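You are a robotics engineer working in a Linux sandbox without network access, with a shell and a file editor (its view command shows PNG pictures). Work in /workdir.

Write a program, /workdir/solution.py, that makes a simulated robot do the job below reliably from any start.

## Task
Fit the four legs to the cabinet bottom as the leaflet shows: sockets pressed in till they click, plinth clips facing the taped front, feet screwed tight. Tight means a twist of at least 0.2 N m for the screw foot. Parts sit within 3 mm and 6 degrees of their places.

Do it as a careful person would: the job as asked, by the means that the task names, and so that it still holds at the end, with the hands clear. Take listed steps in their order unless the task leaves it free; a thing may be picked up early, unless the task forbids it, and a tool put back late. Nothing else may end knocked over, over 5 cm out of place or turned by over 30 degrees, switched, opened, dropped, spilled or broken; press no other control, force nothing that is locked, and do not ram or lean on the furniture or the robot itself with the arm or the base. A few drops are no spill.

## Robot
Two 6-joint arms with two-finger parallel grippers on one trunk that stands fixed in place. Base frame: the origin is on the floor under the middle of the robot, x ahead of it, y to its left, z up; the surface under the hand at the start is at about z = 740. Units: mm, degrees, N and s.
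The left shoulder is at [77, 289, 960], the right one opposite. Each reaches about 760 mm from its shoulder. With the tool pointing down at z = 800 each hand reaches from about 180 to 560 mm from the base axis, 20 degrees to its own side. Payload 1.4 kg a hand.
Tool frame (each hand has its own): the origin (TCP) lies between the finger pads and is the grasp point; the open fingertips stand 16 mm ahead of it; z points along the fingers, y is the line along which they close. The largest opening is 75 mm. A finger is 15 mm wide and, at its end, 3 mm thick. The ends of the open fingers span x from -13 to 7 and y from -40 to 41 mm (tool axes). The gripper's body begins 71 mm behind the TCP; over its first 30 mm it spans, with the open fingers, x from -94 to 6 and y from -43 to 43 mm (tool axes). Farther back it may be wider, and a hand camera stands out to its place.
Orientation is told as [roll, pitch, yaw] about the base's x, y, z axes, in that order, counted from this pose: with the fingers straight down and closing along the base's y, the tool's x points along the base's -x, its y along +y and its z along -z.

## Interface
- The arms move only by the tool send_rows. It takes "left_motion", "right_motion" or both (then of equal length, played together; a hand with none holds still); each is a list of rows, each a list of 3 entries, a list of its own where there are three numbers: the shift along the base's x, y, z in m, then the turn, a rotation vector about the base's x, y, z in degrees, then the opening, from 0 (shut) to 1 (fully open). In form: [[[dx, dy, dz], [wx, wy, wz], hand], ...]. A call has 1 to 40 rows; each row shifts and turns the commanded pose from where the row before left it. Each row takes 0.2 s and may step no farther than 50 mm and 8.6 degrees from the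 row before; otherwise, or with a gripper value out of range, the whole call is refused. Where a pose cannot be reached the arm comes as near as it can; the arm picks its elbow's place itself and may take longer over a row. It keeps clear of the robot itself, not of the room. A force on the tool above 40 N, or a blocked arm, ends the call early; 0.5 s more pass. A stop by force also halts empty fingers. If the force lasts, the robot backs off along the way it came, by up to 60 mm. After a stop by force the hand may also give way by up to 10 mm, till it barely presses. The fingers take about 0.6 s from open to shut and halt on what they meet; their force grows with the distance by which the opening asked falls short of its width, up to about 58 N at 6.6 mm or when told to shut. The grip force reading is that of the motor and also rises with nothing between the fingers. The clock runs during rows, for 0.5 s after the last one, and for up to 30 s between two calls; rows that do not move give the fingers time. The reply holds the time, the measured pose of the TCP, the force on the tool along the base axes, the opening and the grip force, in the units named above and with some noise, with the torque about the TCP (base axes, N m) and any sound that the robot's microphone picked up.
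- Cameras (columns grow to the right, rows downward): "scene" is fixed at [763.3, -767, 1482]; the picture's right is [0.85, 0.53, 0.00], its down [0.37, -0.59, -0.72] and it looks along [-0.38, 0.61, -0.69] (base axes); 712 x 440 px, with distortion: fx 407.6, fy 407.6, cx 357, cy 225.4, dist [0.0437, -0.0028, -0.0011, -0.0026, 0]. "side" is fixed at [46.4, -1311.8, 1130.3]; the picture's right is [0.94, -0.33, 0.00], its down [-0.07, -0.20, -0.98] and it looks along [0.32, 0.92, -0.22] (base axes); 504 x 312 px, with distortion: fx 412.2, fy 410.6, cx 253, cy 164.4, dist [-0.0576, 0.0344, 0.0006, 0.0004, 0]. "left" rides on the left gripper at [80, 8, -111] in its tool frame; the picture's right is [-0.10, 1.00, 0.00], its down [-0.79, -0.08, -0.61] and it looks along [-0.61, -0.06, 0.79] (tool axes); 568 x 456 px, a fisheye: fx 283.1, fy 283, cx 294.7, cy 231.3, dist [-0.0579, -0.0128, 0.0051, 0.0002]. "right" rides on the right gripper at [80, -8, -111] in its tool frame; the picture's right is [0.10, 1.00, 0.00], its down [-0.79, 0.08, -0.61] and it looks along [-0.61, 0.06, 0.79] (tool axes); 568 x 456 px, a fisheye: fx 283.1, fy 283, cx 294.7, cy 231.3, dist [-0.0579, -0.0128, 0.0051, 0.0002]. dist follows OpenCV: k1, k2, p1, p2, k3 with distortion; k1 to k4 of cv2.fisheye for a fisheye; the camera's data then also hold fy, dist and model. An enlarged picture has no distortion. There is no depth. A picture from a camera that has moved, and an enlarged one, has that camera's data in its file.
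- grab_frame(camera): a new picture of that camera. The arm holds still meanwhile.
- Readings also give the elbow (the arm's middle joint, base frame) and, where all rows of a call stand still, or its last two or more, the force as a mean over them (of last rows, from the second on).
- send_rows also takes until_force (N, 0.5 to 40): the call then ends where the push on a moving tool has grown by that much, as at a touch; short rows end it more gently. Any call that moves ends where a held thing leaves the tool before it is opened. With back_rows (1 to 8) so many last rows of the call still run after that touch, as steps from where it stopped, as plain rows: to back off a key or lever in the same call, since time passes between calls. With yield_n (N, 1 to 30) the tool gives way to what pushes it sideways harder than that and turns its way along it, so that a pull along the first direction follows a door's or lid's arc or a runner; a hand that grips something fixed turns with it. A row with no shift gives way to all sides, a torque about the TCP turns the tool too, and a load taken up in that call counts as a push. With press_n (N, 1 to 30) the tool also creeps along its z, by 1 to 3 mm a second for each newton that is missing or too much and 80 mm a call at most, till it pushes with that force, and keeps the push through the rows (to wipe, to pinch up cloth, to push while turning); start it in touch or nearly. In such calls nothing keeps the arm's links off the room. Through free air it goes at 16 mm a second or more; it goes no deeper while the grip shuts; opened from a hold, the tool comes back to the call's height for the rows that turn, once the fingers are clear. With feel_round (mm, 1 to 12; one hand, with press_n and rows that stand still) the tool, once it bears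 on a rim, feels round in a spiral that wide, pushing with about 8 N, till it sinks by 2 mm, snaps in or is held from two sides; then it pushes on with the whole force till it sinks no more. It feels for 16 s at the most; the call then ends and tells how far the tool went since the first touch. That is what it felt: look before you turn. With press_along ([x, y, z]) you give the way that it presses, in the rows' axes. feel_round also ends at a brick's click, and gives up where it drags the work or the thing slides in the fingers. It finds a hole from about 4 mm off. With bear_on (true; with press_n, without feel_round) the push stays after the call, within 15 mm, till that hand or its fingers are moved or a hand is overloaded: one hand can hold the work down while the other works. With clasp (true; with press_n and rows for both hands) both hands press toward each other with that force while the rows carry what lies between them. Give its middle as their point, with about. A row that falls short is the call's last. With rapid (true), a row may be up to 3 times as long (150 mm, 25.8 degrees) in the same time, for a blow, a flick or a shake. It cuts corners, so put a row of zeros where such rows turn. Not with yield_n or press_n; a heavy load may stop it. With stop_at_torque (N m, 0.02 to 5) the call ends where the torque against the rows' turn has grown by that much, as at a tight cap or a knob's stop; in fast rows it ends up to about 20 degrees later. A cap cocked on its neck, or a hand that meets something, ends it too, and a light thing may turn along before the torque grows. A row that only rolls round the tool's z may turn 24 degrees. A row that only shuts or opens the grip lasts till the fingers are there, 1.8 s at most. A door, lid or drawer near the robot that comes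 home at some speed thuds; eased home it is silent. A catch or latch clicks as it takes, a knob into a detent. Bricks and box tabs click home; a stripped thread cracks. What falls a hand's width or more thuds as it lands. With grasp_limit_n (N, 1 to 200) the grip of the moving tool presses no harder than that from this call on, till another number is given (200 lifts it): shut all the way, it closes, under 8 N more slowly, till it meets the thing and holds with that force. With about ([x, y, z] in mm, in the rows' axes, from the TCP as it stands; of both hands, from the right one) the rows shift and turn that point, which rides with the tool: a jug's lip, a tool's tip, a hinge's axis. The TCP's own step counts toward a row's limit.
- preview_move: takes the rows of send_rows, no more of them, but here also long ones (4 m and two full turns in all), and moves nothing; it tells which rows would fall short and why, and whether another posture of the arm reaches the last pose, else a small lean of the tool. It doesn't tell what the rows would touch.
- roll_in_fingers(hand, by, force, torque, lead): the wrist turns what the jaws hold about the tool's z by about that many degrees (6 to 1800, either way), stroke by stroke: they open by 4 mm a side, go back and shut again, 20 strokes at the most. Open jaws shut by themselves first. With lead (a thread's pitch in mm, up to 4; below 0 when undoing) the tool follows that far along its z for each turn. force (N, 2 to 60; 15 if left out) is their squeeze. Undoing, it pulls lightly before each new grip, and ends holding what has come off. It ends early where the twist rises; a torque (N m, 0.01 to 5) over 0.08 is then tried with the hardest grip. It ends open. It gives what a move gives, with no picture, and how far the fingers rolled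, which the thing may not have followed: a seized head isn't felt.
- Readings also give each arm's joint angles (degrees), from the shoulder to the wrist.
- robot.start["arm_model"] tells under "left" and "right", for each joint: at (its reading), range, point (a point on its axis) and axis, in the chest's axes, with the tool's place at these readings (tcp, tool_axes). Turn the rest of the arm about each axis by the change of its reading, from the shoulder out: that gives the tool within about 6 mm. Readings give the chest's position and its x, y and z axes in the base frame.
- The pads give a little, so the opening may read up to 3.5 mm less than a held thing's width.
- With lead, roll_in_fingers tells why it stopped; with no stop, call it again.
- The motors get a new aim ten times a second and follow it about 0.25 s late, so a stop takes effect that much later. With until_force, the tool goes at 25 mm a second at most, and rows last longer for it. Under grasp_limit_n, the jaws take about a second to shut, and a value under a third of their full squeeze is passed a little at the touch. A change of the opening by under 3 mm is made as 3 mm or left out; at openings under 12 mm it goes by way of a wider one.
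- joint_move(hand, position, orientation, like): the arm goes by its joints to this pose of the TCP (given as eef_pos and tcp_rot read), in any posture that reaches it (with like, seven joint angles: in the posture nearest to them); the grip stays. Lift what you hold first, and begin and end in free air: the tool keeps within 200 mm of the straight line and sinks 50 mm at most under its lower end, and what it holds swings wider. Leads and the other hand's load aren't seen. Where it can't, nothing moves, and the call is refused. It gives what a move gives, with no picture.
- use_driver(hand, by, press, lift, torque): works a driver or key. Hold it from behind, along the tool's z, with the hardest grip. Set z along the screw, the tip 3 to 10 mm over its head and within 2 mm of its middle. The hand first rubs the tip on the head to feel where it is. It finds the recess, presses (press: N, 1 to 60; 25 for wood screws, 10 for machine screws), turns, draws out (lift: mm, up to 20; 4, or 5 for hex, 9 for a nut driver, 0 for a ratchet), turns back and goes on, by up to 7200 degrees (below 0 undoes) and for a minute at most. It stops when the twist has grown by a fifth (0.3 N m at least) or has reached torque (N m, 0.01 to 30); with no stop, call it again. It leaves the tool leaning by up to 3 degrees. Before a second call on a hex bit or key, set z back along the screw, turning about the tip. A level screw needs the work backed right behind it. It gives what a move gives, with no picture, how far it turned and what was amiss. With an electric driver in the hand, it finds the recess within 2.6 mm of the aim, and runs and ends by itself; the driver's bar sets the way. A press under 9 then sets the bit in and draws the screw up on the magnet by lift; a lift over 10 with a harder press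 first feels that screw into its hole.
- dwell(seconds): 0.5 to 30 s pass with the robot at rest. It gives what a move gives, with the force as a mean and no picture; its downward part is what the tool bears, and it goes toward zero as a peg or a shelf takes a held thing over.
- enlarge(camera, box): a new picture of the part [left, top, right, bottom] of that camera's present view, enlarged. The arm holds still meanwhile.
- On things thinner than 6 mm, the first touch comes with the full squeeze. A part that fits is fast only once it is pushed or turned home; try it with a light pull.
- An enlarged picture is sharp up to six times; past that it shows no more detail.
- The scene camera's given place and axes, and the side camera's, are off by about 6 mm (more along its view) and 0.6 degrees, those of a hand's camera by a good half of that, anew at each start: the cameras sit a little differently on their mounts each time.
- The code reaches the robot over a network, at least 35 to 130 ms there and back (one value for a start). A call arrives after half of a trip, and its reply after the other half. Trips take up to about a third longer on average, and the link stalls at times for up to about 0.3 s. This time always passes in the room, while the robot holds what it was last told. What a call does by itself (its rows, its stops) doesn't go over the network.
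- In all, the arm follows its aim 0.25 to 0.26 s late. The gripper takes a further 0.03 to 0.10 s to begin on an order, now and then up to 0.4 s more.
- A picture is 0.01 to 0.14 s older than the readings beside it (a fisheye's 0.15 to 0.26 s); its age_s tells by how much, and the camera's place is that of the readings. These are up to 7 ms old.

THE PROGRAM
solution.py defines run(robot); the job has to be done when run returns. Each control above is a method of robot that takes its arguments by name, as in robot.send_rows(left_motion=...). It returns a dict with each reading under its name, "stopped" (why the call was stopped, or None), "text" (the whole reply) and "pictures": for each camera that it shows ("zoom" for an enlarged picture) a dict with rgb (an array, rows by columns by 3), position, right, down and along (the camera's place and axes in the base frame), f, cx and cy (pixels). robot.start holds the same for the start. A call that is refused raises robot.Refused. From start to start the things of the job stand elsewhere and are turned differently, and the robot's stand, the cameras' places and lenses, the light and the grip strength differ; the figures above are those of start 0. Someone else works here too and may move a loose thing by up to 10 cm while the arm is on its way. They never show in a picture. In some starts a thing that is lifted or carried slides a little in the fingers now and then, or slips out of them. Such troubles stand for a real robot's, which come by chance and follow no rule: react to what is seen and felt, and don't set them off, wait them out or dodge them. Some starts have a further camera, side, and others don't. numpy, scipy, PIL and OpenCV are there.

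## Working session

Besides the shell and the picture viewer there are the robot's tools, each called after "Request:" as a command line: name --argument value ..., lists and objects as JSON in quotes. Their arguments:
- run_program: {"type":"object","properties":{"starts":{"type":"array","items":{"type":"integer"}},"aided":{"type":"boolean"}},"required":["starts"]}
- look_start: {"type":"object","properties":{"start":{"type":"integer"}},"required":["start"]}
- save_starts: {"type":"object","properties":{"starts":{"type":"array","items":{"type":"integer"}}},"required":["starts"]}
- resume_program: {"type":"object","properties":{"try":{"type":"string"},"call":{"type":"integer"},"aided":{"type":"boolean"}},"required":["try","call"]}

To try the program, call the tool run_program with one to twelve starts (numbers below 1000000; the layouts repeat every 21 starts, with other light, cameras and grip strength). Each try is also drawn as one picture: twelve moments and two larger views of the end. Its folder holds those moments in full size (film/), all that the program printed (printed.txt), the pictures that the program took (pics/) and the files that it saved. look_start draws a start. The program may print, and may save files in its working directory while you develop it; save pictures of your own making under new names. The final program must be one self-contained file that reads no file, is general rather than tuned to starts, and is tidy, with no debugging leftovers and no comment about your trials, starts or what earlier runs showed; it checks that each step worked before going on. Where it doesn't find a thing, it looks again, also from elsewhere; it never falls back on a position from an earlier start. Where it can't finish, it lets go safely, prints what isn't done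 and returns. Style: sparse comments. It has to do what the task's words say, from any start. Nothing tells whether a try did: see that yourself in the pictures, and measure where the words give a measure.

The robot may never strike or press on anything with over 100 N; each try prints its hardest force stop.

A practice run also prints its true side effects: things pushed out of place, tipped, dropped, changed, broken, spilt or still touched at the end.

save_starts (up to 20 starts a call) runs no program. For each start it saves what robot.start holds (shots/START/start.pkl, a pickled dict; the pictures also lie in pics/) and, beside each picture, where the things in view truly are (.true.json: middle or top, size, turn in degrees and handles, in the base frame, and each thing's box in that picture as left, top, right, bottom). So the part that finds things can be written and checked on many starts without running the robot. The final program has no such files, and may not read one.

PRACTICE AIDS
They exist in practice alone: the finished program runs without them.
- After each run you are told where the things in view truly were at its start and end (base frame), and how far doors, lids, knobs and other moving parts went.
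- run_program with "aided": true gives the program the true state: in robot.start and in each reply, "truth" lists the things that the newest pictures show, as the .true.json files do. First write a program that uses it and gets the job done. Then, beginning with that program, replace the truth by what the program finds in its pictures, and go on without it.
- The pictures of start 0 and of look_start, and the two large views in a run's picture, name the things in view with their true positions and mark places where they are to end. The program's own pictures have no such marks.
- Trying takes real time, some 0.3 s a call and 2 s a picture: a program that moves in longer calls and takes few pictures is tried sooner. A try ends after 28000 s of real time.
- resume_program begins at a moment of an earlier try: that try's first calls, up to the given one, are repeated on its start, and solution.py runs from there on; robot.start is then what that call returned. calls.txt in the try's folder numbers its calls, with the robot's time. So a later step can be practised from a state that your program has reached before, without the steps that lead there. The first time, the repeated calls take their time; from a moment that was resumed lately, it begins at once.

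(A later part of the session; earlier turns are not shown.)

```bash
cd /workdir && wc -l src/* tools/* && cat src/a_base.py src/b_shapes.py
```

```text
  101 src/a_base.py
  190 src/b_shapes.py
  228 src/c_vision.py
  339 src/d_arm.py
   13 src/devlog.py
   27 src/e1.py
   39 src/e2.py
   39 src/e3.py
   36 src/kin0.py
   46 tools/cal1.py
   28 tools/cal2.py
   25 tools/cal3.py
   37 tools/cal4.py
   25 tools/dev.py
   24 tools/lag.py
   13 tools/mont.py
   39 tools/shapefit.py
   10 tools/t1.py
   26 tools/util.py
 1285 total
"""Fits four legs to a cabinet bottom: sockets, tubes, plinth clips, then feet.

Both arms are first calibrated by looking at the panel. Parts are found by fitting their
shapes to the hand cameras' pictures; a small planner chooses grasps, and set-downs where a
part has to change hands or be turned. Units: mm and radians; DEG marks degrees.
"""
import heapq
import itertools

import cv2
import numpy as np
from scipy.spatial import ConvexHull
from scipy.spatial.transform import Rotation

DEG = np.pi / 180
EX, EY, EZ = np.eye(3)
HANDS = ('left', 'right')
TABLE_Z = 740.0
BOARD_Z = TABLE_Z + 9
PANEL_Z = TABLE_Z + 18
TOOL_DOWN = np.diag([-1.0, 1.0, -1.0])


class Trouble(Exception):
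    """A step did not work out as planned."""


# ---------------------------------------------------------------- poses

def norm(v):
    return float(np.linalg.norm(v))


def unit(v):
    v = np.asarray(v, float)
    return v / (np.linalg.norm(v, axis=-1, keepdims=True) + 1e-12)


def wrap(angle, period=2 * np.pi):
    return (angle + period / 2) % period - period / 2


def rot(vector):
    return cv2.Rodrigues(np.array(vector, float))[0]


def rotvec(R):
    return Rotation.from_matrix(R).as_rotvec()


def frame(p=(0, 0, 0), R=None):
    M = np.eye(4)
    M[:3, 3] = p
    if R is not None:
        M[:3, :3] = R
    return M


def turn(axis, angle):
    return frame(R=rot(axis * angle))


def level(x, y, z, yaw=0.0):
    return frame((x, y, z), rot(EZ * yaw))


def inv(M):
    return frame(-M[:3, :3].T @ M[:3, 3], M[:3, :3].T)


def apply(M, points):
    return np.asarray(points, float) @ M[:3, :3].T + M[:3, 3]


def nudge(M, step):
    """M shifted and turned about its own origin, in the outer frame's axes."""
    return frame(M[:3, 3] + step[:3], rot(step[3:]) @ M[:3, :3])


def offset(A, B):
    """The step that nudges A onto B."""
    return np.r_[B[:3, 3] - A[:3, 3], rotvec(B[:3, :3] @ A[:3, :3].T)]


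def raised(M, dz):
    return frame(M[:3, 3] + EZ * dz, M[:3, :3])


def yaw_of(M):
    return float(np.arctan2(M[1, 0] - M[0, 1], M[0, 0] + M[1, 1]))


def lean_of(M):
    return float(np.arccos(np.clip(M[2, 2], -1, 1)))


def tool_pose(p, heading, tilt):
    """Fingers down, then leaned by tilt toward the heading, with the camera behind them."""
    return frame(p, rot(EZ * heading) @ rot(-EY * tilt) @ TOOL_DOWN)


# ---------------------------------------------------------------- shapes

def circle(r, z, n=40, phase=0.0):
    a = phase + np.arange(n) * 2 * np.pi / n
    return np.c_[r * np.cos(a), r * np.sin(a), np.full(n, float(z))]


def hexagon(across, z, phase):
    return circle(across / np.sqrt(3), z, 6, phase)


def rounded(width, depth, r, z):
    points = []
    for k, (sx, sy) in enumerate(((1, 1), (-1, 1), (-1, -1), (1, -1))):
        for a in (k + np.linspace(0, 1, 5)) * np.pi / 2:
            points.append((sx * (width / 2 - r) + r * np.cos(a), sy * (depth / 2 - r) + r * np.sin(a), z))
    return np.array(points)


def rectangle(x0, x1, y0, y1, z):
    return np.array([(x0, y0, z), (x1, y0, z), (x1, y1, z), (x0, y1, z)], float)


def box(x0, x1, y0, y1, z0, z1):
    return np.r_[rectangle(x0, x1, y0, y1, z0), rectangle(x0, x1, y0, y1, z1)]


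class Shape:
    """A union of convex pieces, with points sampled along the edges that show in pictures."""

    def __init__(self, colour=None, spacing=2.5):
        self.colour, self.spacing = colour, spacing
        self.pieces, self.samples = [], []

    def solid(self, *loops):
        self.pieces.append(np.vstack(loops))

    def edge(self, a, b, normal_a, normal_b, smooth=False):
        count = max(1, round(norm(b - a) / self.spacing))
        for t in (np.arange(count) + 0.5) / count:
            self.samples.append(np.r_[a + t * (b - a), unit(b - a), normal_a, normal_b, smooth])

    def skin(self, loops, first=True, last=True):
        """Edges of the surface through these loops; first and last close it with flat caps."""
        loops = list(loops)
        if first:
            loops.insert(0, 0 * loops[0] + loops[0].mean(0))
        if last:
            loops.append(0 * loops[-1] + loops[-1].mean(0))
        L = np.array(loops)
        N = np.roll(L, -1, 1)
        normals = unit(np.cross(N[1:] - L[:-1], L[1:] - N[:-1]))
        for i, j in np.ndindex(normals.shape[:2]):
            bend = normals[i, j] @ normals[i, j - 1]
            if bend < 0.9999:
                self.edge(L[i, j], L[i + 1, j], normals[i, j - 1], normals[i, j], bend > 0.7)
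            if i:
                self.edge(L[i, j], N[i, j], normals[i - 1, j], normals[i, j], normals[i - 1, j] @ normals[i, j] > 0.95)

    def done(self):
        planes, self.firsts = [], []
        for piece in self.pieces:
            self.firsts.append(sum(map(len, planes)))
            equations = ConvexHull(piece).equations
            planes.append(equations[np.unique(equations.round(4), axis=0, return_index=True)[1]])
        self.planes = np.vstack(planes)
        self.corners = np.vstack(self.pieces)
        self.centre = (self.corners.min(0) + self.corners.max(0)) / 2
        self.radius = np.linalg.norm(self.corners - self.centre, axis=1).max()
        if self.samples:
            S = np.array(self.samples)
            S = S[self.distance(S[:, :3]) > -0.3]
            self.points, self.tangents, self.normal_a, self.normal_b = (S[:, i:i + 3] for i in (0, 3, 6, 9))
            self.smooth = S[:, 12] > 0
        return self

    def distance(self, points):
        """A lower bound of each point's distance to the shape; negative inside."""
        d = points @ self.planes[:, :3].T + self.planes[:, 3]
        return np.maximum.reduceat(d, self.firsts, axis=-1).min(-1)

    def hides(self, eye, points, grow=0.0):
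        """Which of the sight lines from eye to the points run through the shape."""
        rays = points - eye
        out = np.zeros(len(points), bool)
        t = np.clip(rays @ (self.centre - eye) / (rays ** 2).sum(1), 0, 1)
        near = np.linalg.norm(eye + rays * t[:, None] - self.centre, axis=1) < self.radius + abs(grow)
        if near.any():
            slope = rays[near] @ self.planes[:, :3].T + 1e-12
            t = (grow - self.planes[:, :3] @ eye - self.planes[:, 3]) / slope
            enter = np.maximum.reduceat(np.where(slope < 0, t, 0), self.firsts, axis=1)
            leave = np.minimum.reduceat(np.where(slope > 0, t, 1), self.firsts, axis=1)
            out[near] = (np.maximum(enter, 0) < np.minimum(leave, 1)).any(1)
        return out

    def filling(self, step):
        """Grid points inside the shape."""
        lo, hi = self.corners.min(0), self.corners.max(0)
        axes = [np.linspace(a + 1, b - 1, max(2, int((b - a) / step) + 1)) for a, b in zip(lo, hi)]
        grid = np.stack(np.meshgrid(*axes), -1).reshape(-1, 3)
        return grid[self.distance(grid) < 0]


def socket_shape(flange=4.0, corner=7.0, top=28.0, outer=36.0, mouth=31.0, bore=28.0, lead=2.0, phase=30 * DEG,
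                 width=52.0, depth=66.0, peg=4.0, bevel=0.8):
    s = Shape('black')
    plate = [rounded(width, depth, corner, 0), rounded(width, depth, corner, flange - bevel),
             rounded(width - 2 * bevel, depth - 2 * bevel, corner - bevel, flange)]
    s.solid(*plate)
    s.skin(plate)
    collar = [hexagon(outer, flange, phase), hexagon(outer, top, phase), hexagon(mouth, top, phase),
              hexagon(bore, top - lead, phase), hexagon(bore, flange, phase)]
    s.skin(collar, False, False)
    for j in range(6):
        s.solid(*[loop[[j - 1, j]] for loop in collar])
    for y in (-16, 16):
        dowel = [circle(r, z, 16) + (0, y, 0) for r, z in ((peg - 1.2, -10), (peg, -8), (peg, 0))]
        s.solid(*dowel)
        s.skin(dowel, True, False)
    return s.done()


def tube_shape(across=27.0, tip=24.5, lead=2.0, neck=26.0, r=16.0, shoulder=80.0, thread=14.0, length=96.0,
               phase=30 * DEG, crown=13.5):
    s = Shape('grey')
    foot = [hexagon(tip, 0, phase), hexagon(across, lead, phase), hexagon(across, neck, phase)]
    s.solid(*foot)
    s.skin(foot, True, False)
    s.solid(circle(r, neck, 20), circle(r, shoulder, 20))
    s.solid(circle(thread, shoulder, 20), circle(crown, length, 20))
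    s.skin([circle(r, neck), circle(r, shoulder), circle(thread, shoulder), circle(thread, length - 2),
            circle(crown, length)])
    return s.done()


def foot_shape(neck=18.0, bore=14.5, waist=28.0, flare=26.0, under=34.0, rim=28.0, height=44.0):
    s = Shape('black')
    s.solid(circle(neck, 0, 20), circle(neck, waist, 20))
    s.solid(circle(neck, waist, 20), circle(flare, under, 20))
    s.solid(circle(rim, under, 20), circle(rim, height, 20))
    s.skin([circle(neck, 0), circle(neck, waist), circle(flare, under), circle(rim, under), circle(rim, height)])
    return s.done()


def clip_shape(inner=16.7, outer=21.0, height=16.0, gap=32 * DEG, stem=7.0, back=28.0, face=32.0, half=22.0,
               tall=20.0, base=0.0):
    s = Shape('orange')
    a = np.pi / 2 + np.linspace(gap, 2 * np.pi - gap, 31)
    wall = np.array([(inner, base), (outer, base), (outer, height), (inner, height)])
    loops = [np.c_[wall[:, 0] * np.cos(t), wall[:, 0] * np.sin(t), wall[:, 1]] for t in a[::-1]]
    s.skin(loops)
    for i in range(0, 30, 2):
        s.solid(loops[i], loops[i + 2])
    for x, y0, y1, z0, z1 in ((stem, -back, 2 - outer, base, height), (half, -face, -back, 0, tall)):
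        s.solid(box(-x, x, y0, y1, z0, z1))
        s.skin([rectangle(-x, x, y0, y1, z0), rectangle(-x, x, y0, y1, z1)])
    return s.done()


def panel_shape(hole_x=92.0, hole_y=104.0, hole=3.9, tape=50.0, tape0=-144.0, tape1=-120.0, half_x=132.0, half_y=150.0, front=149.0):
    s = Shape('white', 6.0)
    s.solid(box(-half_x, half_x, -half_y, half_y, -18, 0))
    outlines = [rectangle(-half_x, half_x, -front, half_y, 0), rectangle(-tape, tape, tape0, tape1, 0)[::-1]]
    for sx, sy, d in itertools.product((-1, 1), (-1, 1), (-16, 16)):
        outlines.append(circle(hole, 0, 16)[::-1] * 1.02 + (sx * hole_x, sy * hole_y + d, 0))
    for loop in outlines:
        for a, b in zip(loop, np.roll(loop, -1, 0)):
            s.edge(a, b, EZ, unit(np.cross(b - a, EZ)))
    return s.done()


def finger_shape(side, tip_z=16.0, x1=7.0, x0=-5.0, thin=2.0, knee=-5.0, knee_thick=5.0, thick=18.0, lean=0.0, relief=2.5):
    """One finger in tool axes, with its pad in the plane y = 0."""
    s = Shape('black')
    sections = [(x0, x1 - lean, 0, thin, tip_z), (-14, x1, 0, knee_thick, knee), (-50, x1, relief * 0.7, thick * 0.75, -42),
                (-94, x1, relief, thick, -62), (-94, x1, relief, thick, -72)]
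    loops = [rectangle(a, b, *sorted((side * c, side * d)), z) for a, b, c, d, z in sections[::-1]]
    for pair in zip(loops, loops[1:]):
        s.solid(*pair)
    s.skin(loops[-3:], False, True)
    return s.done()


def palm_shape():
    s = Shape()
    s.solid(box(-94, 8, -45, 45, -101, -69))
    s.solid(circle(31, -101, 12) - EX * 43.5, circle(31, -200, 12) - EX * 43.5)
    return s.done()
```

```bash
cd /workdir && cat src/c_vision.py src/d_arm.py
```

```text
# ---------------------------------------------------------------- pictures

def camera_pose(picture):
    u, _, vt = np.linalg.svd(np.array([picture['right'], picture['down'], picture['along']], float).T)
    return frame(picture['position'], u @ vt)


def ramp(x, lo, hi):
    return np.clip((x - lo) / (hi - lo), 0, 1)


class Body:
    def __init__(self, shape, pose):
        self.shape, self.pose = shape, pose


class View:
    """A picture, the camera's pose, and the bodies that ride with the camera (in its frame)."""

    def __init__(self, picture, pose, gain=(1, 1, 1), riders=()):
        self.pose, self.riders = pose, list(riders)
        self.focal = np.array([picture['f'], picture.get('fy', picture['f'])], float)
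        self.centre = np.array([picture['cx'], picture['cy']], float)
        self.model, self.dist = picture.get('model'), picture.get('dist')
        self.raw = np.asarray(picture['rgb'])
        self.size = np.array(self.raw.shape[1::-1])
        self.balance(gain)

    def balance(self, gain):
        self.rgb = cv2.GaussianBlur(self.raw.astype(np.float32), (0, 0), 0.7) * np.float32(gain)
        red, green, blue = self.rgb[::4, ::4].transpose(2, 0, 1)
        wood = (red > 1.2 * blue + 4) & (red < 1.6 * green) & (red > green)
        self.wood = float(np.percentile(green[wood], 70)) if wood.mean() > 0.03 else 0.65 * float(np.percentile(green, 85))

    def pixels(self, X):
        """Pixels of points given in the camera's frame."""
        if self.model == 'fisheye':
            r = np.hypot(X[..., 0], X[..., 1]) + 1e-9
            a = np.arctan2(r, X[..., 2])
            k, a2 = self.dist, a * a
            u = X[..., :2] * (a * (1 + a2 * (k[0] + a2 * (k[1] + a2 * (k[2] + a2 * k[3])))) / r)[..., None]
        else:
            u = X[..., :2] / np.maximum(X[..., 2:], 1e-3)
        return u * self.focal + self.centre

    def project(self, points):
        """Pixels of base-frame points, and which of them lie in the picture."""
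        X = apply(inv(self.pose), points)
        uv = self.pixels(X)
        ahead = X[..., 2] > 0.45 * np.linalg.norm(X, axis=-1)
        return uv, ahead & (uv > 3).all(-1) & (uv < self.size - 4).all(-1)

    def colours(self, uv, image=None):
        uv = uv.astype(np.float32)
        return cv2.remap(self.rgb if image is None else image, uv[..., 0], uv[..., 1], cv2.INTER_LINEAR,
                         borderMode=cv2.BORDER_REPLICATE)

    def likeness(self, rgb, colour):
        """How well each colour fits the named one, from 0 to 1."""
        red, green, blue = np.moveaxis(rgb, -1, 0)
        warm = (red - blue) / (red + blue + 12)
        light = green / self.wood
        if colour == 'orange':
            return ramp((red - green) / (red + green + 10), 0.22, 0.32)
        if colour == 'yellow':
            return ramp((np.minimum(red, green) - blue) / (green + 10), 0.35, 0.5) * ramp(green / (red + 1), 0.9, 0.98)
        if colour == 'white':
            return ramp(warm, 0.14, 0.07) * ramp(light, 0.75, 1.05)
        if colour == 'grey':
            return ramp(warm, 0.09, 0.03) * ramp(warm, -0.26, -0.17) * ramp(light, 0.12, 0.25) * ramp(light, 1.5, 1.2)
        return np.maximum(ramp(light, 0.3, 0.18), ramp(light, 0.65, 0.45) * ramp(abs(warm), 0.16, 0.09))

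    def placed(self, body):
        return self.pose @ body.pose if body in self.riders else body.pose

    def hidden(self, points, bodies, but=None, grow=0.6):
        out = np.zeros(len(points), bool)
        for body in itertools.chain(self.riders, bodies):
            if body is not but:
                back = inv(self.placed(body))
                out |= body.shape.hides(apply(back, self.pose[:3, 3]), apply(back, points), grow)
        return out


class Edges:
    """The edges of one body as one view should show them, and what the picture has across each."""

    def __init__(self, view, body, others, reach):
        self.view, self.body = view, body
        shape, M = body.shape, view.placed(body)
        eye = apply(inv(M), view.pose[:3, 3])
        sight = unit(eye - shape.points)
        a, b = (sight * shape.normal_a).sum(1), (sight * shape.normal_b).sum(1)
        contour = a * b <= 0
        index = np.flatnonzero(contour | ((np.minimum(a, b) > 0.12) & ~shape.smooth))
        world = apply(M, shape.points[index])
        keep = view.project(world)[1] & ~shape.hides(eye, shape.points[index], -0.25)
        keep[keep] = ~view.hidden(world[keep], others, body)
        index = index[keep]
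        self.count = len(index)
        if not self.count:
            return
        self.points = P = shape.points[index]
        outward = unit(np.cross(shape.tangents[index], sight[index]))
        facing = shape.normal_b[index] if shape.colour == 'white' else shape.normal_a[index] + shape.normal_b[index]
        outward *= np.where((outward * facing).sum(1) < 0, -1, 1)[:, None]
        beyond = eye + (P + 0.8 * outward - eye) * 3
        self.outer = (contour[index] & ~shape.hides(eye, beyond)) | (shape.colour == 'white')
        self.uv, ahead, aside = view.project(apply(M, np.array([P, P + 0.1 * shape.tangents[index], P + 0.1 * outward])))[0]
        along = unit(ahead - self.uv)
        self.normal = along[:, ::-1] * (1, -1)
        self.normal *= np.where(((aside - self.uv) * self.normal).sum(1) < 0, -1, 1)[:, None]
        self.scale = float(np.median(np.linalg.norm(aside - self.uv, axis=1))) * 10
        self.clear = np.minimum(1, np.linalg.norm(ahead - self.uv, axis=1) * 10 * shape.spacing / 2.5)
        self.measure(along, int(np.ceil(reach * self.scale)) + 5)

    def measure(self, along, half):
        view, colour = self.view, self.body.shape.colour
        self.steps = np.arange(-half, half + 1.0)
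        line = self.uv[:, None] + self.steps[:, None] * self.normal[:, None]
        rgb = sum(view.colours(line + k * along[:, None]) for k in (-1, 0, 1)) / 3
        slope = np.gradient(rgb, axis=1)
        like = view.likeness(rgb, colour)
        inside, outside = np.roll(like, 3, 1), np.roll(like, -3, 1)
        size = np.linalg.norm(slope, axis=2) / 1.73
        if colour == 'white':
            size, gate = np.maximum(-slope[..., 2], 0), 0.3 + 0.7 * inside
        else:
            change = ramp(slope.sum(2), -1, 1) if colour == 'black' else 1 - 0.6 * np.minimum(inside, outside)
            gate = np.where(self.outer[:, None], (0.15 + 0.85 * inside) * (0.2 + 0.8 * change),
                            0.6 * np.minimum(inside, outside))
        before, after = np.roll(size, 1, 1), np.roll(size, -1, 1)
        peak = (size > before) & (size >= after) & (abs(self.steps) < half - 2)
        contrast = (size / (2.0 + 0.03 * rgb.mean(2))) ** 2
        self.strength = peak * gate * contrast / (1 + contrast) * (0.7 + 0.3 * size / (size.max(1, keepdims=True) + 1e-6))
        self.place = self.steps + peak * 0.5 * (after - before) / np.maximum(2 * size - before - after, 1e-6)

    def best_shift(self, reach):
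        """The shift in the picture that lays most edges on something."""
        span = reach * self.scale
        step = max(1.0, span / 12)
        grid = np.arange(-span, span + 0.1, step)
        shifts = np.stack(np.meshgrid(grid, grid), -1).reshape(-1, 2)
        width = 2 * int(step + 0.7) + 1
        wide = cv2.blur(cv2.dilate(self.strength.astype(np.float32), np.ones((1, width))), (width, 1))
        columns = np.clip(np.rint(self.normal @ shifts.T - self.steps[0]).astype(int), 0, len(self.steps) - 1)
        votes = self.clear @ np.take_along_axis(wide, columns, 1)
        return shifts[np.argmax(votes * (1 - 0.1 * (shifts ** 2).sum(1) / span ** 2))]

    def match(self, window, shift=(0, 0)):
        expected = self.normal @ shift
        self.window = max(window * self.scale, 1.2)
        merit = self.strength * np.exp(-0.5 * ((self.place - expected[:, None]) / self.window) ** 2)
        pick = (np.arange(self.count), merit.argmax(1))
        self.found = self.place[pick]
        self.weight = self.strength[pick] * (abs(self.found - expected) < 2.5 * self.window) * self.clear

    def linearise(self):
        """Residuals in pixels, and their slopes for steps of the body and of the camera."""
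        view, M = self.view, self.view.placed(self.body)
        world = apply(M, self.points)
        X = apply(inv(view.pose), world)
        uv = view.pixels(np.array([X, X + 0.01 * EX, X + 0.01 * EY, X + 0.01 * EZ]))
        slope = ((uv[1:] - uv[0]) * self.normal).sum(2).T * 100
        residual = ((uv[0] - self.uv) * self.normal).sum(1) - self.found
        if self.body in view.riders:
            return residual, np.c_[slope, np.cross(X - self.body.pose[:3, 3], slope)], None
        slope = slope @ view.pose[:3, :3].T
        return (residual, np.c_[slope, np.cross(world - M[:3, 3], slope)],
                -np.c_[slope, np.cross(world - view.pose[:3, 3], slope)])

    def support(self):
        """The weight of the outline that lies on an edge of the picture, and of the whole outline."""
        near = np.exp(-0.5 * (self.place / max(0.9, 0.45 * self.scale)) ** 2)
        weight = self.clear * self.outer
        return weight @ np.minimum(1, 1.4 * (self.strength * near).max(1)), weight.sum()


def slack(xy, z, lean, yaw):
    """Prior information from the spreads of a pose, in mm and degrees."""
    return np.diag(1 / np.array([xy, xy, z, lean * DEG, lean * DEG, yaw * DEG]) ** 2)


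def fit(views, targets, loose, others=(), reach=5.0, finest=0.4):
    """Moves the loose bodies and views so that the targets' edges lie on those of the pictures.

    loose maps each to its prior information. Returns each target's share of outline found,
    and the information of all that moved.
    """
    index = {thing: slice(6 * i, 6 * i + 6) for i, thing in enumerate(loose)}
    first = {thing: thing.pose for thing in loose}
    riders = {body for view in views for body in view.riders}
    blockers = [body for body in dict.fromkeys([*targets, *others]) if body not in riders]
    windows = [reach * 0.4]
    while windows[-1] > finest * 1.01:
        windows.append(max(finest, windows[-1] * 0.55))
    for stage, window in enumerate(windows + [finest]):
        span = reach * 1.3 if stage == 0 else window * 2.5
        sets = [Edges(view, body, blockers, span) for view in views for body in targets
                if body in view.riders or body not in riders]
        sets = [edges for edges in sets if edges.count > 5]
        for edges in sets:
            edges.match(window, edges.best_shift(reach) if stage == 0 and reach > 1.5 else (0, 0))
        for step in range(4):
            H, g = np.zeros((6 * len(loose),) * 2), np.zeros(6 * len(loose))
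            for thing, prior in loose.items():
                H[index[thing], index[thing]] = prior
                g[index[thing]] = prior @ offset(first[thing], thing.pose)
            for edges in sets:
                residual, by_body, by_view = edges.linearise()
                width = edges.window * (4 if step == 0 and stage == 0 else 0.6)
                weight = edges.weight / (1 + (residual / width) ** 2) / (0.5 * edges.window) ** 2
                slopes = [(index[t], J) for t, J in ((edges.body, by_body), (edges.view, by_view))
                          if t in loose and J is not None]
                for rows, A in slopes:
                    g[rows] += A.T @ (weight * residual)
                    for columns, B in slopes:
                        H[rows, columns] += A.T @ (weight[:, None] * B)
            change = -np.linalg.solve(H, g)
            for thing in loose:
                thing.pose = nudge(thing.pose, change[index[thing]])
    shares = {}
    for body in targets:
        found, whole = np.sum([(0, 0)] + [edges.support() for edges in sets if edges.body is body], 0)
        shares[body] = found / (whole + 4)
    return shares, {thing: H[rows, rows] for thing, rows in index.items()}


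# ---------------------------------------------------------------- the arms

FINGERS = {side: finger_shape(side) for side in (-1, 1)}
PALM = palm_shape()
PANEL = panel_shape()
FULL_OPENING = 75.0
JOINTS = [0, 1, 3, 4, 5, 6]


def dot(a, b):
    return (a * b).sum(-1)


class Chain:
    """Kinematics of one arm as its motors tell them."""

    def __init__(self, model, chest):
        self.rest = np.array(model['at'])[JOINTS] * DEG
        self.limits = np.array(model['range'])[JOINTS] * DEG
        self.points = np.array(model['point'])[JOINTS] + chest
        self.axes = unit(np.array(model['axis'])[JOINTS])
        u, _, vt = np.linalg.svd(np.array(model['tool_axes']).T)
        self.tool = frame(np.array(model['tcp']) + chest, u @ vt)
        P, A = self.points, self.axes
        wrist = P[5] + A[5] * ((P[4] - P[5]) @ A[5])
        self.wrist = apply(inv(self.tool), wrist)
        self.base = P[0]
        self.shoulder = (norm((P[1] - P[0])[:2]), P[1][2])
        self.links = (norm(P[2] - P[1]), norm(P[3] - P[2]), norm(wrist - P[3]))
        self.signs, self.zero = np.ones(6), np.zeros(6)
        at_rest = self.solve(self.tool)[0]
        self.signs = np.sign(np.diag(self.solve(np.array([self.forward(self.rest + 0.01 * e) for e in np.eye(6)]))[0] - at_rest))
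        self.zero = self.rest - self.signs * at_rest

    def forward(self, q, joints=False):
        M, points, axes = np.eye(4), [], []
        for p, a, angle in zip(self.points, self.axes, q - self.rest):
            points.append(M[:3, :3] @ p + M[:3, 3])
            axes.append(M[:3, :3] @ a)
            R = rot(a * angle)
            M = M @ frame(p - R @ p, R)
        return (M @ self.tool, np.array(points), np.array(axes)) if joints else M @ self.tool

    def solve(self, M):
        """Joint angles for a stack of poses, and the reach in mm that each leaves unused."""
        x, z = M[..., :3, 0], M[..., :3, 2]
        wrist = M[..., :3, :3] @ self.wrist + M[..., :3, 3]
        d = wrist - self.base
        swing = np.arctan2(d[..., 1], d[..., 0])
        out = np.stack([np.cos(swing), np.sin(swing), 0 * swing], -1)
        across = np.cross(EZ, out)
        pitch = np.arctan2(dot(z, out), z[..., 2]) % (2 * np.pi)
        upper, fore, drop = self.links
        r = dot(d, out) - self.shoulder[0] - drop * np.sin(pitch)
        h = wrist[..., 2] - self.shoulder[1] - drop * np.cos(pitch)
        span = np.hypot(r, h)
        elbow = np.arccos(np.clip((span ** 2 - upper ** 2 - fore ** 2) / (2 * upper * fore), -1, 1))
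        lift = np.arctan2(r, h) - np.arctan2(fore * np.sin(elbow), upper + fore * np.cos(elbow))
        hinge = unit(np.cross(across, z))
        roll = np.arctan2(dot(np.cross(hinge, x), z), dot(hinge, x))
        angles = np.stack([swing, lift, elbow, pitch - lift - elbow, np.arcsin(np.clip(dot(z, across), -1, 1)), roll], -1)
        return self.zero + self.signs * angles, upper + fore - span


class Arm:
    """One arm with its camera. Poses are true ones, through a calibration against the panel."""

    SPREADS = np.r_[30, 30, 8, np.array([1.0, 1.0, 5.0]) * DEG,            # base
                    6, 6, 8, np.full(3, 0.5 * DEG),                        # camera
                    np.array([0.1, 1.5, 1.5, 4, 3, 5]) * DEG,              # joint zeros
                    np.array([0.08, 0.08, 0.5, 0.5]) * DEG,                # sag per N m
                    np.array([0.04, 0.05, 0.05]) * DEG, 1.5, 1.5, 1.5]     # play, link lengths
    PLAY = np.array([0.14, 0.05, 0.05]) * DEG
    LOOSE_JOINTS = [0, 4, 5]
    MARGINS = np.array([3, 3, 3, 2.5, 12, 4]) * DEG

    def __init__(self, link, name):
        self.link, self.name = link, name
        self.side = 1 if name == 'left' else -1
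        self.chain = Chain(link.reply['arm_model'][name], np.array(link.reply['chest position']))
        self.mount = inv(self.reading()) @ camera_pose(link.reply['pictures'][name])
        self.camera = self.mount.copy()
        self.errors = np.zeros(len(self.SPREADS))
        self.gain = np.ones(3)
        self.q = self.chain.solve(self.reading())[0]
        self.play = np.zeros(3)
        self.sights = []
        self.opening = self.width()
        self.load = None

    def reading(self):
        reply = self.link.reply
        R = Rotation.from_euler('xyz', reply[self.name + '_tcp_rot'], degrees=True).as_matrix()
        return frame(reply[self.name + '_eef_pos'], R @ TOOL_DOWN)

    def width(self):
        return self.link.reply[self.name + '_gripper_width']

    def force(self):
        return np.array(self.link.reply[self.name + '_ft_force'])

    def torque(self):
        return np.array(self.link.reply[self.name + '_ft_torque'])

    def track(self, q):
        self.play = self.play_after(q)
        self.q = q

    def play_after(self, q):
        return np.clip(self.play + (q - self.q)[self.LOOSE_JOINTS] / self.PLAY, -1, 1)

    def true_camera(self, reading, play, errors=None):
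        e = self.errors if errors is None else errors
        q = self.chain.solve(reading)[0]
        M, P, A = self.chain.forward(q, True)
        weights = np.array([14, 10, 8, 9]) / 1000
        centres = np.array([(P[1] + P[2]) / 2, (P[2] + P[3]) / 2, (P[3] + P[4]) / 2, apply(M, (-30, 0, -110))])
        moments = [A[j] @ np.cross(weights[j - 1:] @ (centres[j - 1:] - P[j]), -EZ) for j in range(1, 5)]
        q = q + e[12:18]
        q[1:5] += e[18:22] * (moments - np.array([10, 5, 0, 0]))
        q[self.LOOSE_JOINTS] += (e[22:25] - self.PLAY) * play
        stretch = frame(e[25:28] @ unit(P[2:5] - P[1:4]))
        C = stretch @ self.chain.forward(q) @ inv(M) @ reading @ self.mount @ frame(e[6:9], rot(e[9:12]))
        return self.base_error(e) @ C

    @staticmethod
    def base_error(e):
        middle = np.array([450, 0, PANEL_Z])
        return frame(middle + e[:3], rot(e[3:6])) @ frame(-middle)

    def pose(self):
        return self.true_camera(self.reading(), self.play) @ inv(self.camera)

    def reading_for(self, M, play=None):
        """What the motors have to read for the tool to be truly at M."""
        reading = self.chain.forward(self.joints_for(M)[0])
        for _ in range(3):
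            now = self.play_after(self.chain.solve(reading)[0]) if play is None else play
            reading = nudge(reading, offset(self.true_camera(reading, now) @ inv(self.camera), M))
        return reading

    def joints_for(self, M):
        """Joint readings for a stack of true poses, and how far in mm each is from the arm's limits."""
        e = self.errors
        flange = inv(self.base_error(e)) @ M @ self.camera @ inv(self.mount @ frame(e[6:9], rot(e[9:12])))
        q, spare = self.chain.solve(flange)
        q = q - e[12:18]
        room = np.minimum(q - self.chain.limits[:, 0], self.chain.limits[:, 1] - q) - self.MARGINS
        return q, np.minimum(spare - 6, 2 * room.min(-1) / DEG)

    def pose_at(self, q):
        e = self.errors
        return (self.base_error(e) @ self.chain.forward(q + e[12:18]) @ self.mount @ frame(e[6:9], rot(e[9:12]))
                @ inv(self.camera))

    def calibrate(self, view, information):
        """Takes in where the camera truly was for this view."""
        spread = np.linalg.inv(information) + np.linalg.inv(slack(0.25, 0.25, 0.05, 0.05))
        self.sights.append((view.reading, view.play, view.pose, np.linalg.cholesky(np.linalg.inv(spread)).T))

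        def misses(x):
            return np.concatenate([L @ offset(self.true_camera(reading, play, x * self.SPREADS), C)
                                   for reading, play, C, L in self.sights])

        x = self.errors / self.SPREADS
        for _ in range(2):
            r = misses(x)
            J = np.array([misses(x + 1e-3 * e) - r for e in np.eye(len(x))]).T * 1e3
            weight = np.ones(len(r))
            for _ in range(4):
                step = -np.linalg.solve(J.T @ (weight[:, None] * J) + np.eye(len(x)), J.T @ (weight * r) + x)
                weight = np.repeat(1 / (1 + ((r + J @ step).reshape(-1, 6) ** 2).mean(1) / 9), 6)
            x = x + step
        self.errors = x * self.SPREADS

    def riders(self):
        back = inv(self.camera)
        bodies = [Body(FINGERS[side], back @ frame((0, side * self.width() / 2, 0))) for side in (-1, 1)]
        return bodies + [Body(PALM, back)] + ([self.load] if self.load else [])

    def look(self, points=None, margin=10):
        """A new view: the whole picture, or the part with these points enlarged."""
        pose = self.true_camera(self.reading(), self.play)
        if points is None:
            picture = self.link.call('grab_frame', camera=self.name)['pictures'][self.name]
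        else:
            whole = self.link.whole[self.name]
            uv = whole.pixels(apply(inv(pose), points))
            half = min(max(np.ptp(uv, axis=0).max() / 2 + margin, 48), 150)
            middle = np.clip((uv.min(0) + uv.max(0)) / 2, half, whole.size - half - 1)
            corners = np.rint(np.r_[middle - half, middle + half]).astype(int)
            picture = self.link.call('enlarge', camera=self.name, box=corners.tolist())['pictures']['zoom']
        view = View(picture, pose, self.gain, self.riders())
        view.reading, view.play = self.reading(), self.play
        return view

    def send(self, readings, wait=2, **options):
        """Moves through these poses, as the motors would read them, starting from where the arm is."""
        rows, before = [], self.reading()
        for M in readings:
            step = offset(before, M)
            count = int(max(norm(step[:3]) / 48, norm(step[3:]) / (8.3 * DEG))) + 1
            rows += [step / count] * count
            before = M
        return self.steps(rows + [np.zeros(6)] * wait, **options)

    def steps(self, steps, **options):
        grip = float(np.clip(self.opening / FULL_OPENING, 0, 1))
        for start in range(0, len(steps), 40):
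            part = steps[start:start + 40]
            rows = [[(step[:3] / 1000).tolist(), (step[3:] / DEG).tolist(), grip] for step in part]
            reply = self.link.call('send_rows', **{self.name + '_motion': rows}, **options)
            moved = [step for step in part if step.any()]
            if len(moved) > 1:
                self.track(self.chain.solve(nudge(self.reading(), -sum(moved[-2:])))[0])
            self.track(self.chain.solve(self.reading())[0])
            if reply['stopped']:
                break
        return reply

    def sweep(self, path, pace=1.0, **options):
        """Follows a list of joint readings smoothly."""
        path = np.array([self.q] + list(path))
        dense = np.vstack([np.linspace(a, b, 8, endpoint=False) for a, b in zip(path, path[1:])] + [path[-1:]])
        poses = [self.chain.forward(q) for q in dense]
        gaps = [offset(a, b) for a, b in zip(poses, poses[1:])]
        length = np.r_[0, np.cumsum([max(norm(g[:3]) / 32, norm(g[3:]) / (6.5 * DEG), 1e-6) for g in gaps])] / pace
        count = int(length[-1]) + 3
        speed = np.minimum(1, np.minimum(np.arange(count) + 1, count - np.arange(count)) / 2.5)
        marks = np.cumsum(speed) / speed.sum() * length[-1]
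        joints = np.array([np.interp(marks, length, column) for column in dense.T]).T
        return self.send([self.chain.forward(q) for q in joints], **options)

    def glide(self, M, speed=15.0, **options):
        """Moves the tool straight to M, at about speed mm a row."""
        start = self.reading()
        step = offset(start, self.reading_for(M))
        count = int(max(norm(step[:3]) / speed, norm(step[3:]) / (5 * DEG))) + 1
        return self.send([nudge(start, step * (i + 1) / count) for i in range(count)], **options)

    def set_opening(self, width, wait=3, **options):
        self.opening = width
        return self.steps([np.zeros(6)] * wait, **options)


class Link:
    """The robot, with its newest readings."""

    def __init__(self, robot):
        self.robot, self.reply = robot, robot.start
        self.whole = {name: View(robot.start['pictures'][name], np.eye(4)) for name in HANDS}

    def call(self, name, **arguments):
        reply = getattr(self.robot, name)(**arguments)
        if 'left_eef_pos' in reply:
            self.reply = reply
        return reply


# ---------------------------------------------------------------- the panel

def white_gain(rgb):
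    white = np.median(rgb.reshape(-1, 3), 0) + 1e-3
    return white[1] / white


def plan_view(view, colour, points, bodies=()):
    """How well the colour fits at each of a grid of points; nan where it can't be seen."""
    uv, seen = view.project(points)
    values = view.likeness(view.colours(uv), colour)
    seen &= view.colours(uv).max(-1) > 6
    seen[seen] = ~view.hidden(points[seen], bodies, grow=2)
    return np.where(seen, values, np.nan)


def find_panel(view):
    """The panel's rough pose: a white rectangle with yellow tape along one short side."""
    cell = 5.0
    xs, ys = np.arange(100, 900, cell), np.arange(-450, 450, cell)
    grid = np.stack([*np.meshgrid(xs, ys), np.full((len(ys), len(xs)), PANEL_Z)], -1)
    yellow = np.nan_to_num(plan_view(view, 'yellow', grid)).astype(np.float32)
    white = np.nan_to_num(plan_view(view, 'white', grid) + yellow - 0.5).astype(np.float32)
    patch = np.stack(np.meshgrid(*[np.arange(-48, 49) * cell] * 2), -1)
    best = (0, None)
    for yaw, size in itertools.product(np.arange(0, 360, 4) * DEG, (0.92, 1.0, 1.08)):
        x, y = np.moveaxis(patch @ rot(EZ * yaw)[:2, :2] / size, -1, 0)
        out = np.maximum(abs(x) - 132, abs(y) - 150)
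        outline = (out < 0) * (0.3 + 0.7 * (out > -25)) - 1.0 * ((out > 3) & (out < 25))
        tape = 3.0 * ((abs(x) < 55) & (abs(y + 132) < 18))
        score = cv2.filter2D(white, -1, np.float32(outline)) + cv2.filter2D(yellow, -1, np.float32(tape))
        row, column = np.unravel_index(score.argmax(), score.shape)
        if score[row, column] > best[0]:
            best = (score[row, column], level(xs[column], ys[row], PANEL_Z, yaw))
    return best[1]


def sight_panel(view, panel, others=(), rough=False):
    """Corrects the view's pose from the panel's edges; returns the share found and the information."""
    start, best = view.pose, (0, view.pose, None)
    for reach in ((40, 20, 60) if rough else (0, 15, 40)):
        view.pose = start
        if reach:
            fit([view], [panel], {view: slack(12, 12, 4, 4)}, others, reach, 2.5)
        shares, information = fit([view], [panel], {view: slack(15, 15, 5, 5)}, others, 6)
        if shares[panel] > best[0]:
            best = (shares[panel], view.pose, information[view])
        if best[0] > 0.8:
            break
    view.pose = best[1]
    return best[0], best[2]


def panel_poses(arm, panel, count):
    """Postures, as unlike each other as may be, from which the camera sees most of the panel."""
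    rng = np.random.default_rng(0)
    middle = panel.pose[:3, 3]
    marks = apply(panel.pose, PANEL.points[::6])
    probe, options = arm.link.whole[arm.name], []
    probe.riders = arm.riders()
    for _ in range(1500):
        p = middle + rng.uniform((-220, -160, 130), (80, 160, 210)) + EY * arm.side * 70
        M = tool_pose(p, rng.uniform(-130, 130) * DEG, rng.uniform(-25, 55) * DEG) @ turn(EX, rng.uniform(-12, 12) * DEG)
        q, room = arm.joints_for(M)
        probe.pose = M @ arm.camera
        if room < 8 or probe.pose[2, 3] < PANEL_Z + 150 or p[0] < 300 or arm.side * p[1] < -40:
            continue
        uv, seen = probe.project(marks)
        if (seen & (uv[:, 1] > 15) & ~probe.hidden(marks, ())).mean() > 0.7:
            options.append(q)
    chosen = [arm.q]
    while options and len(chosen) <= count:
        gaps = np.linalg.norm((np.array(options)[:, None] - chosen) * (0.7, 1, 1, 1, 1, 0.6), axis=2).min(1)
        chosen.append(options.pop(int(gaps.argmax())))
    tour = [chosen.pop(0)]
    while chosen:
        tour.append(chosen.pop(int(np.argmin([abs(q - tour[-1]).max() for q in chosen]))))
    return tour[1:]
```

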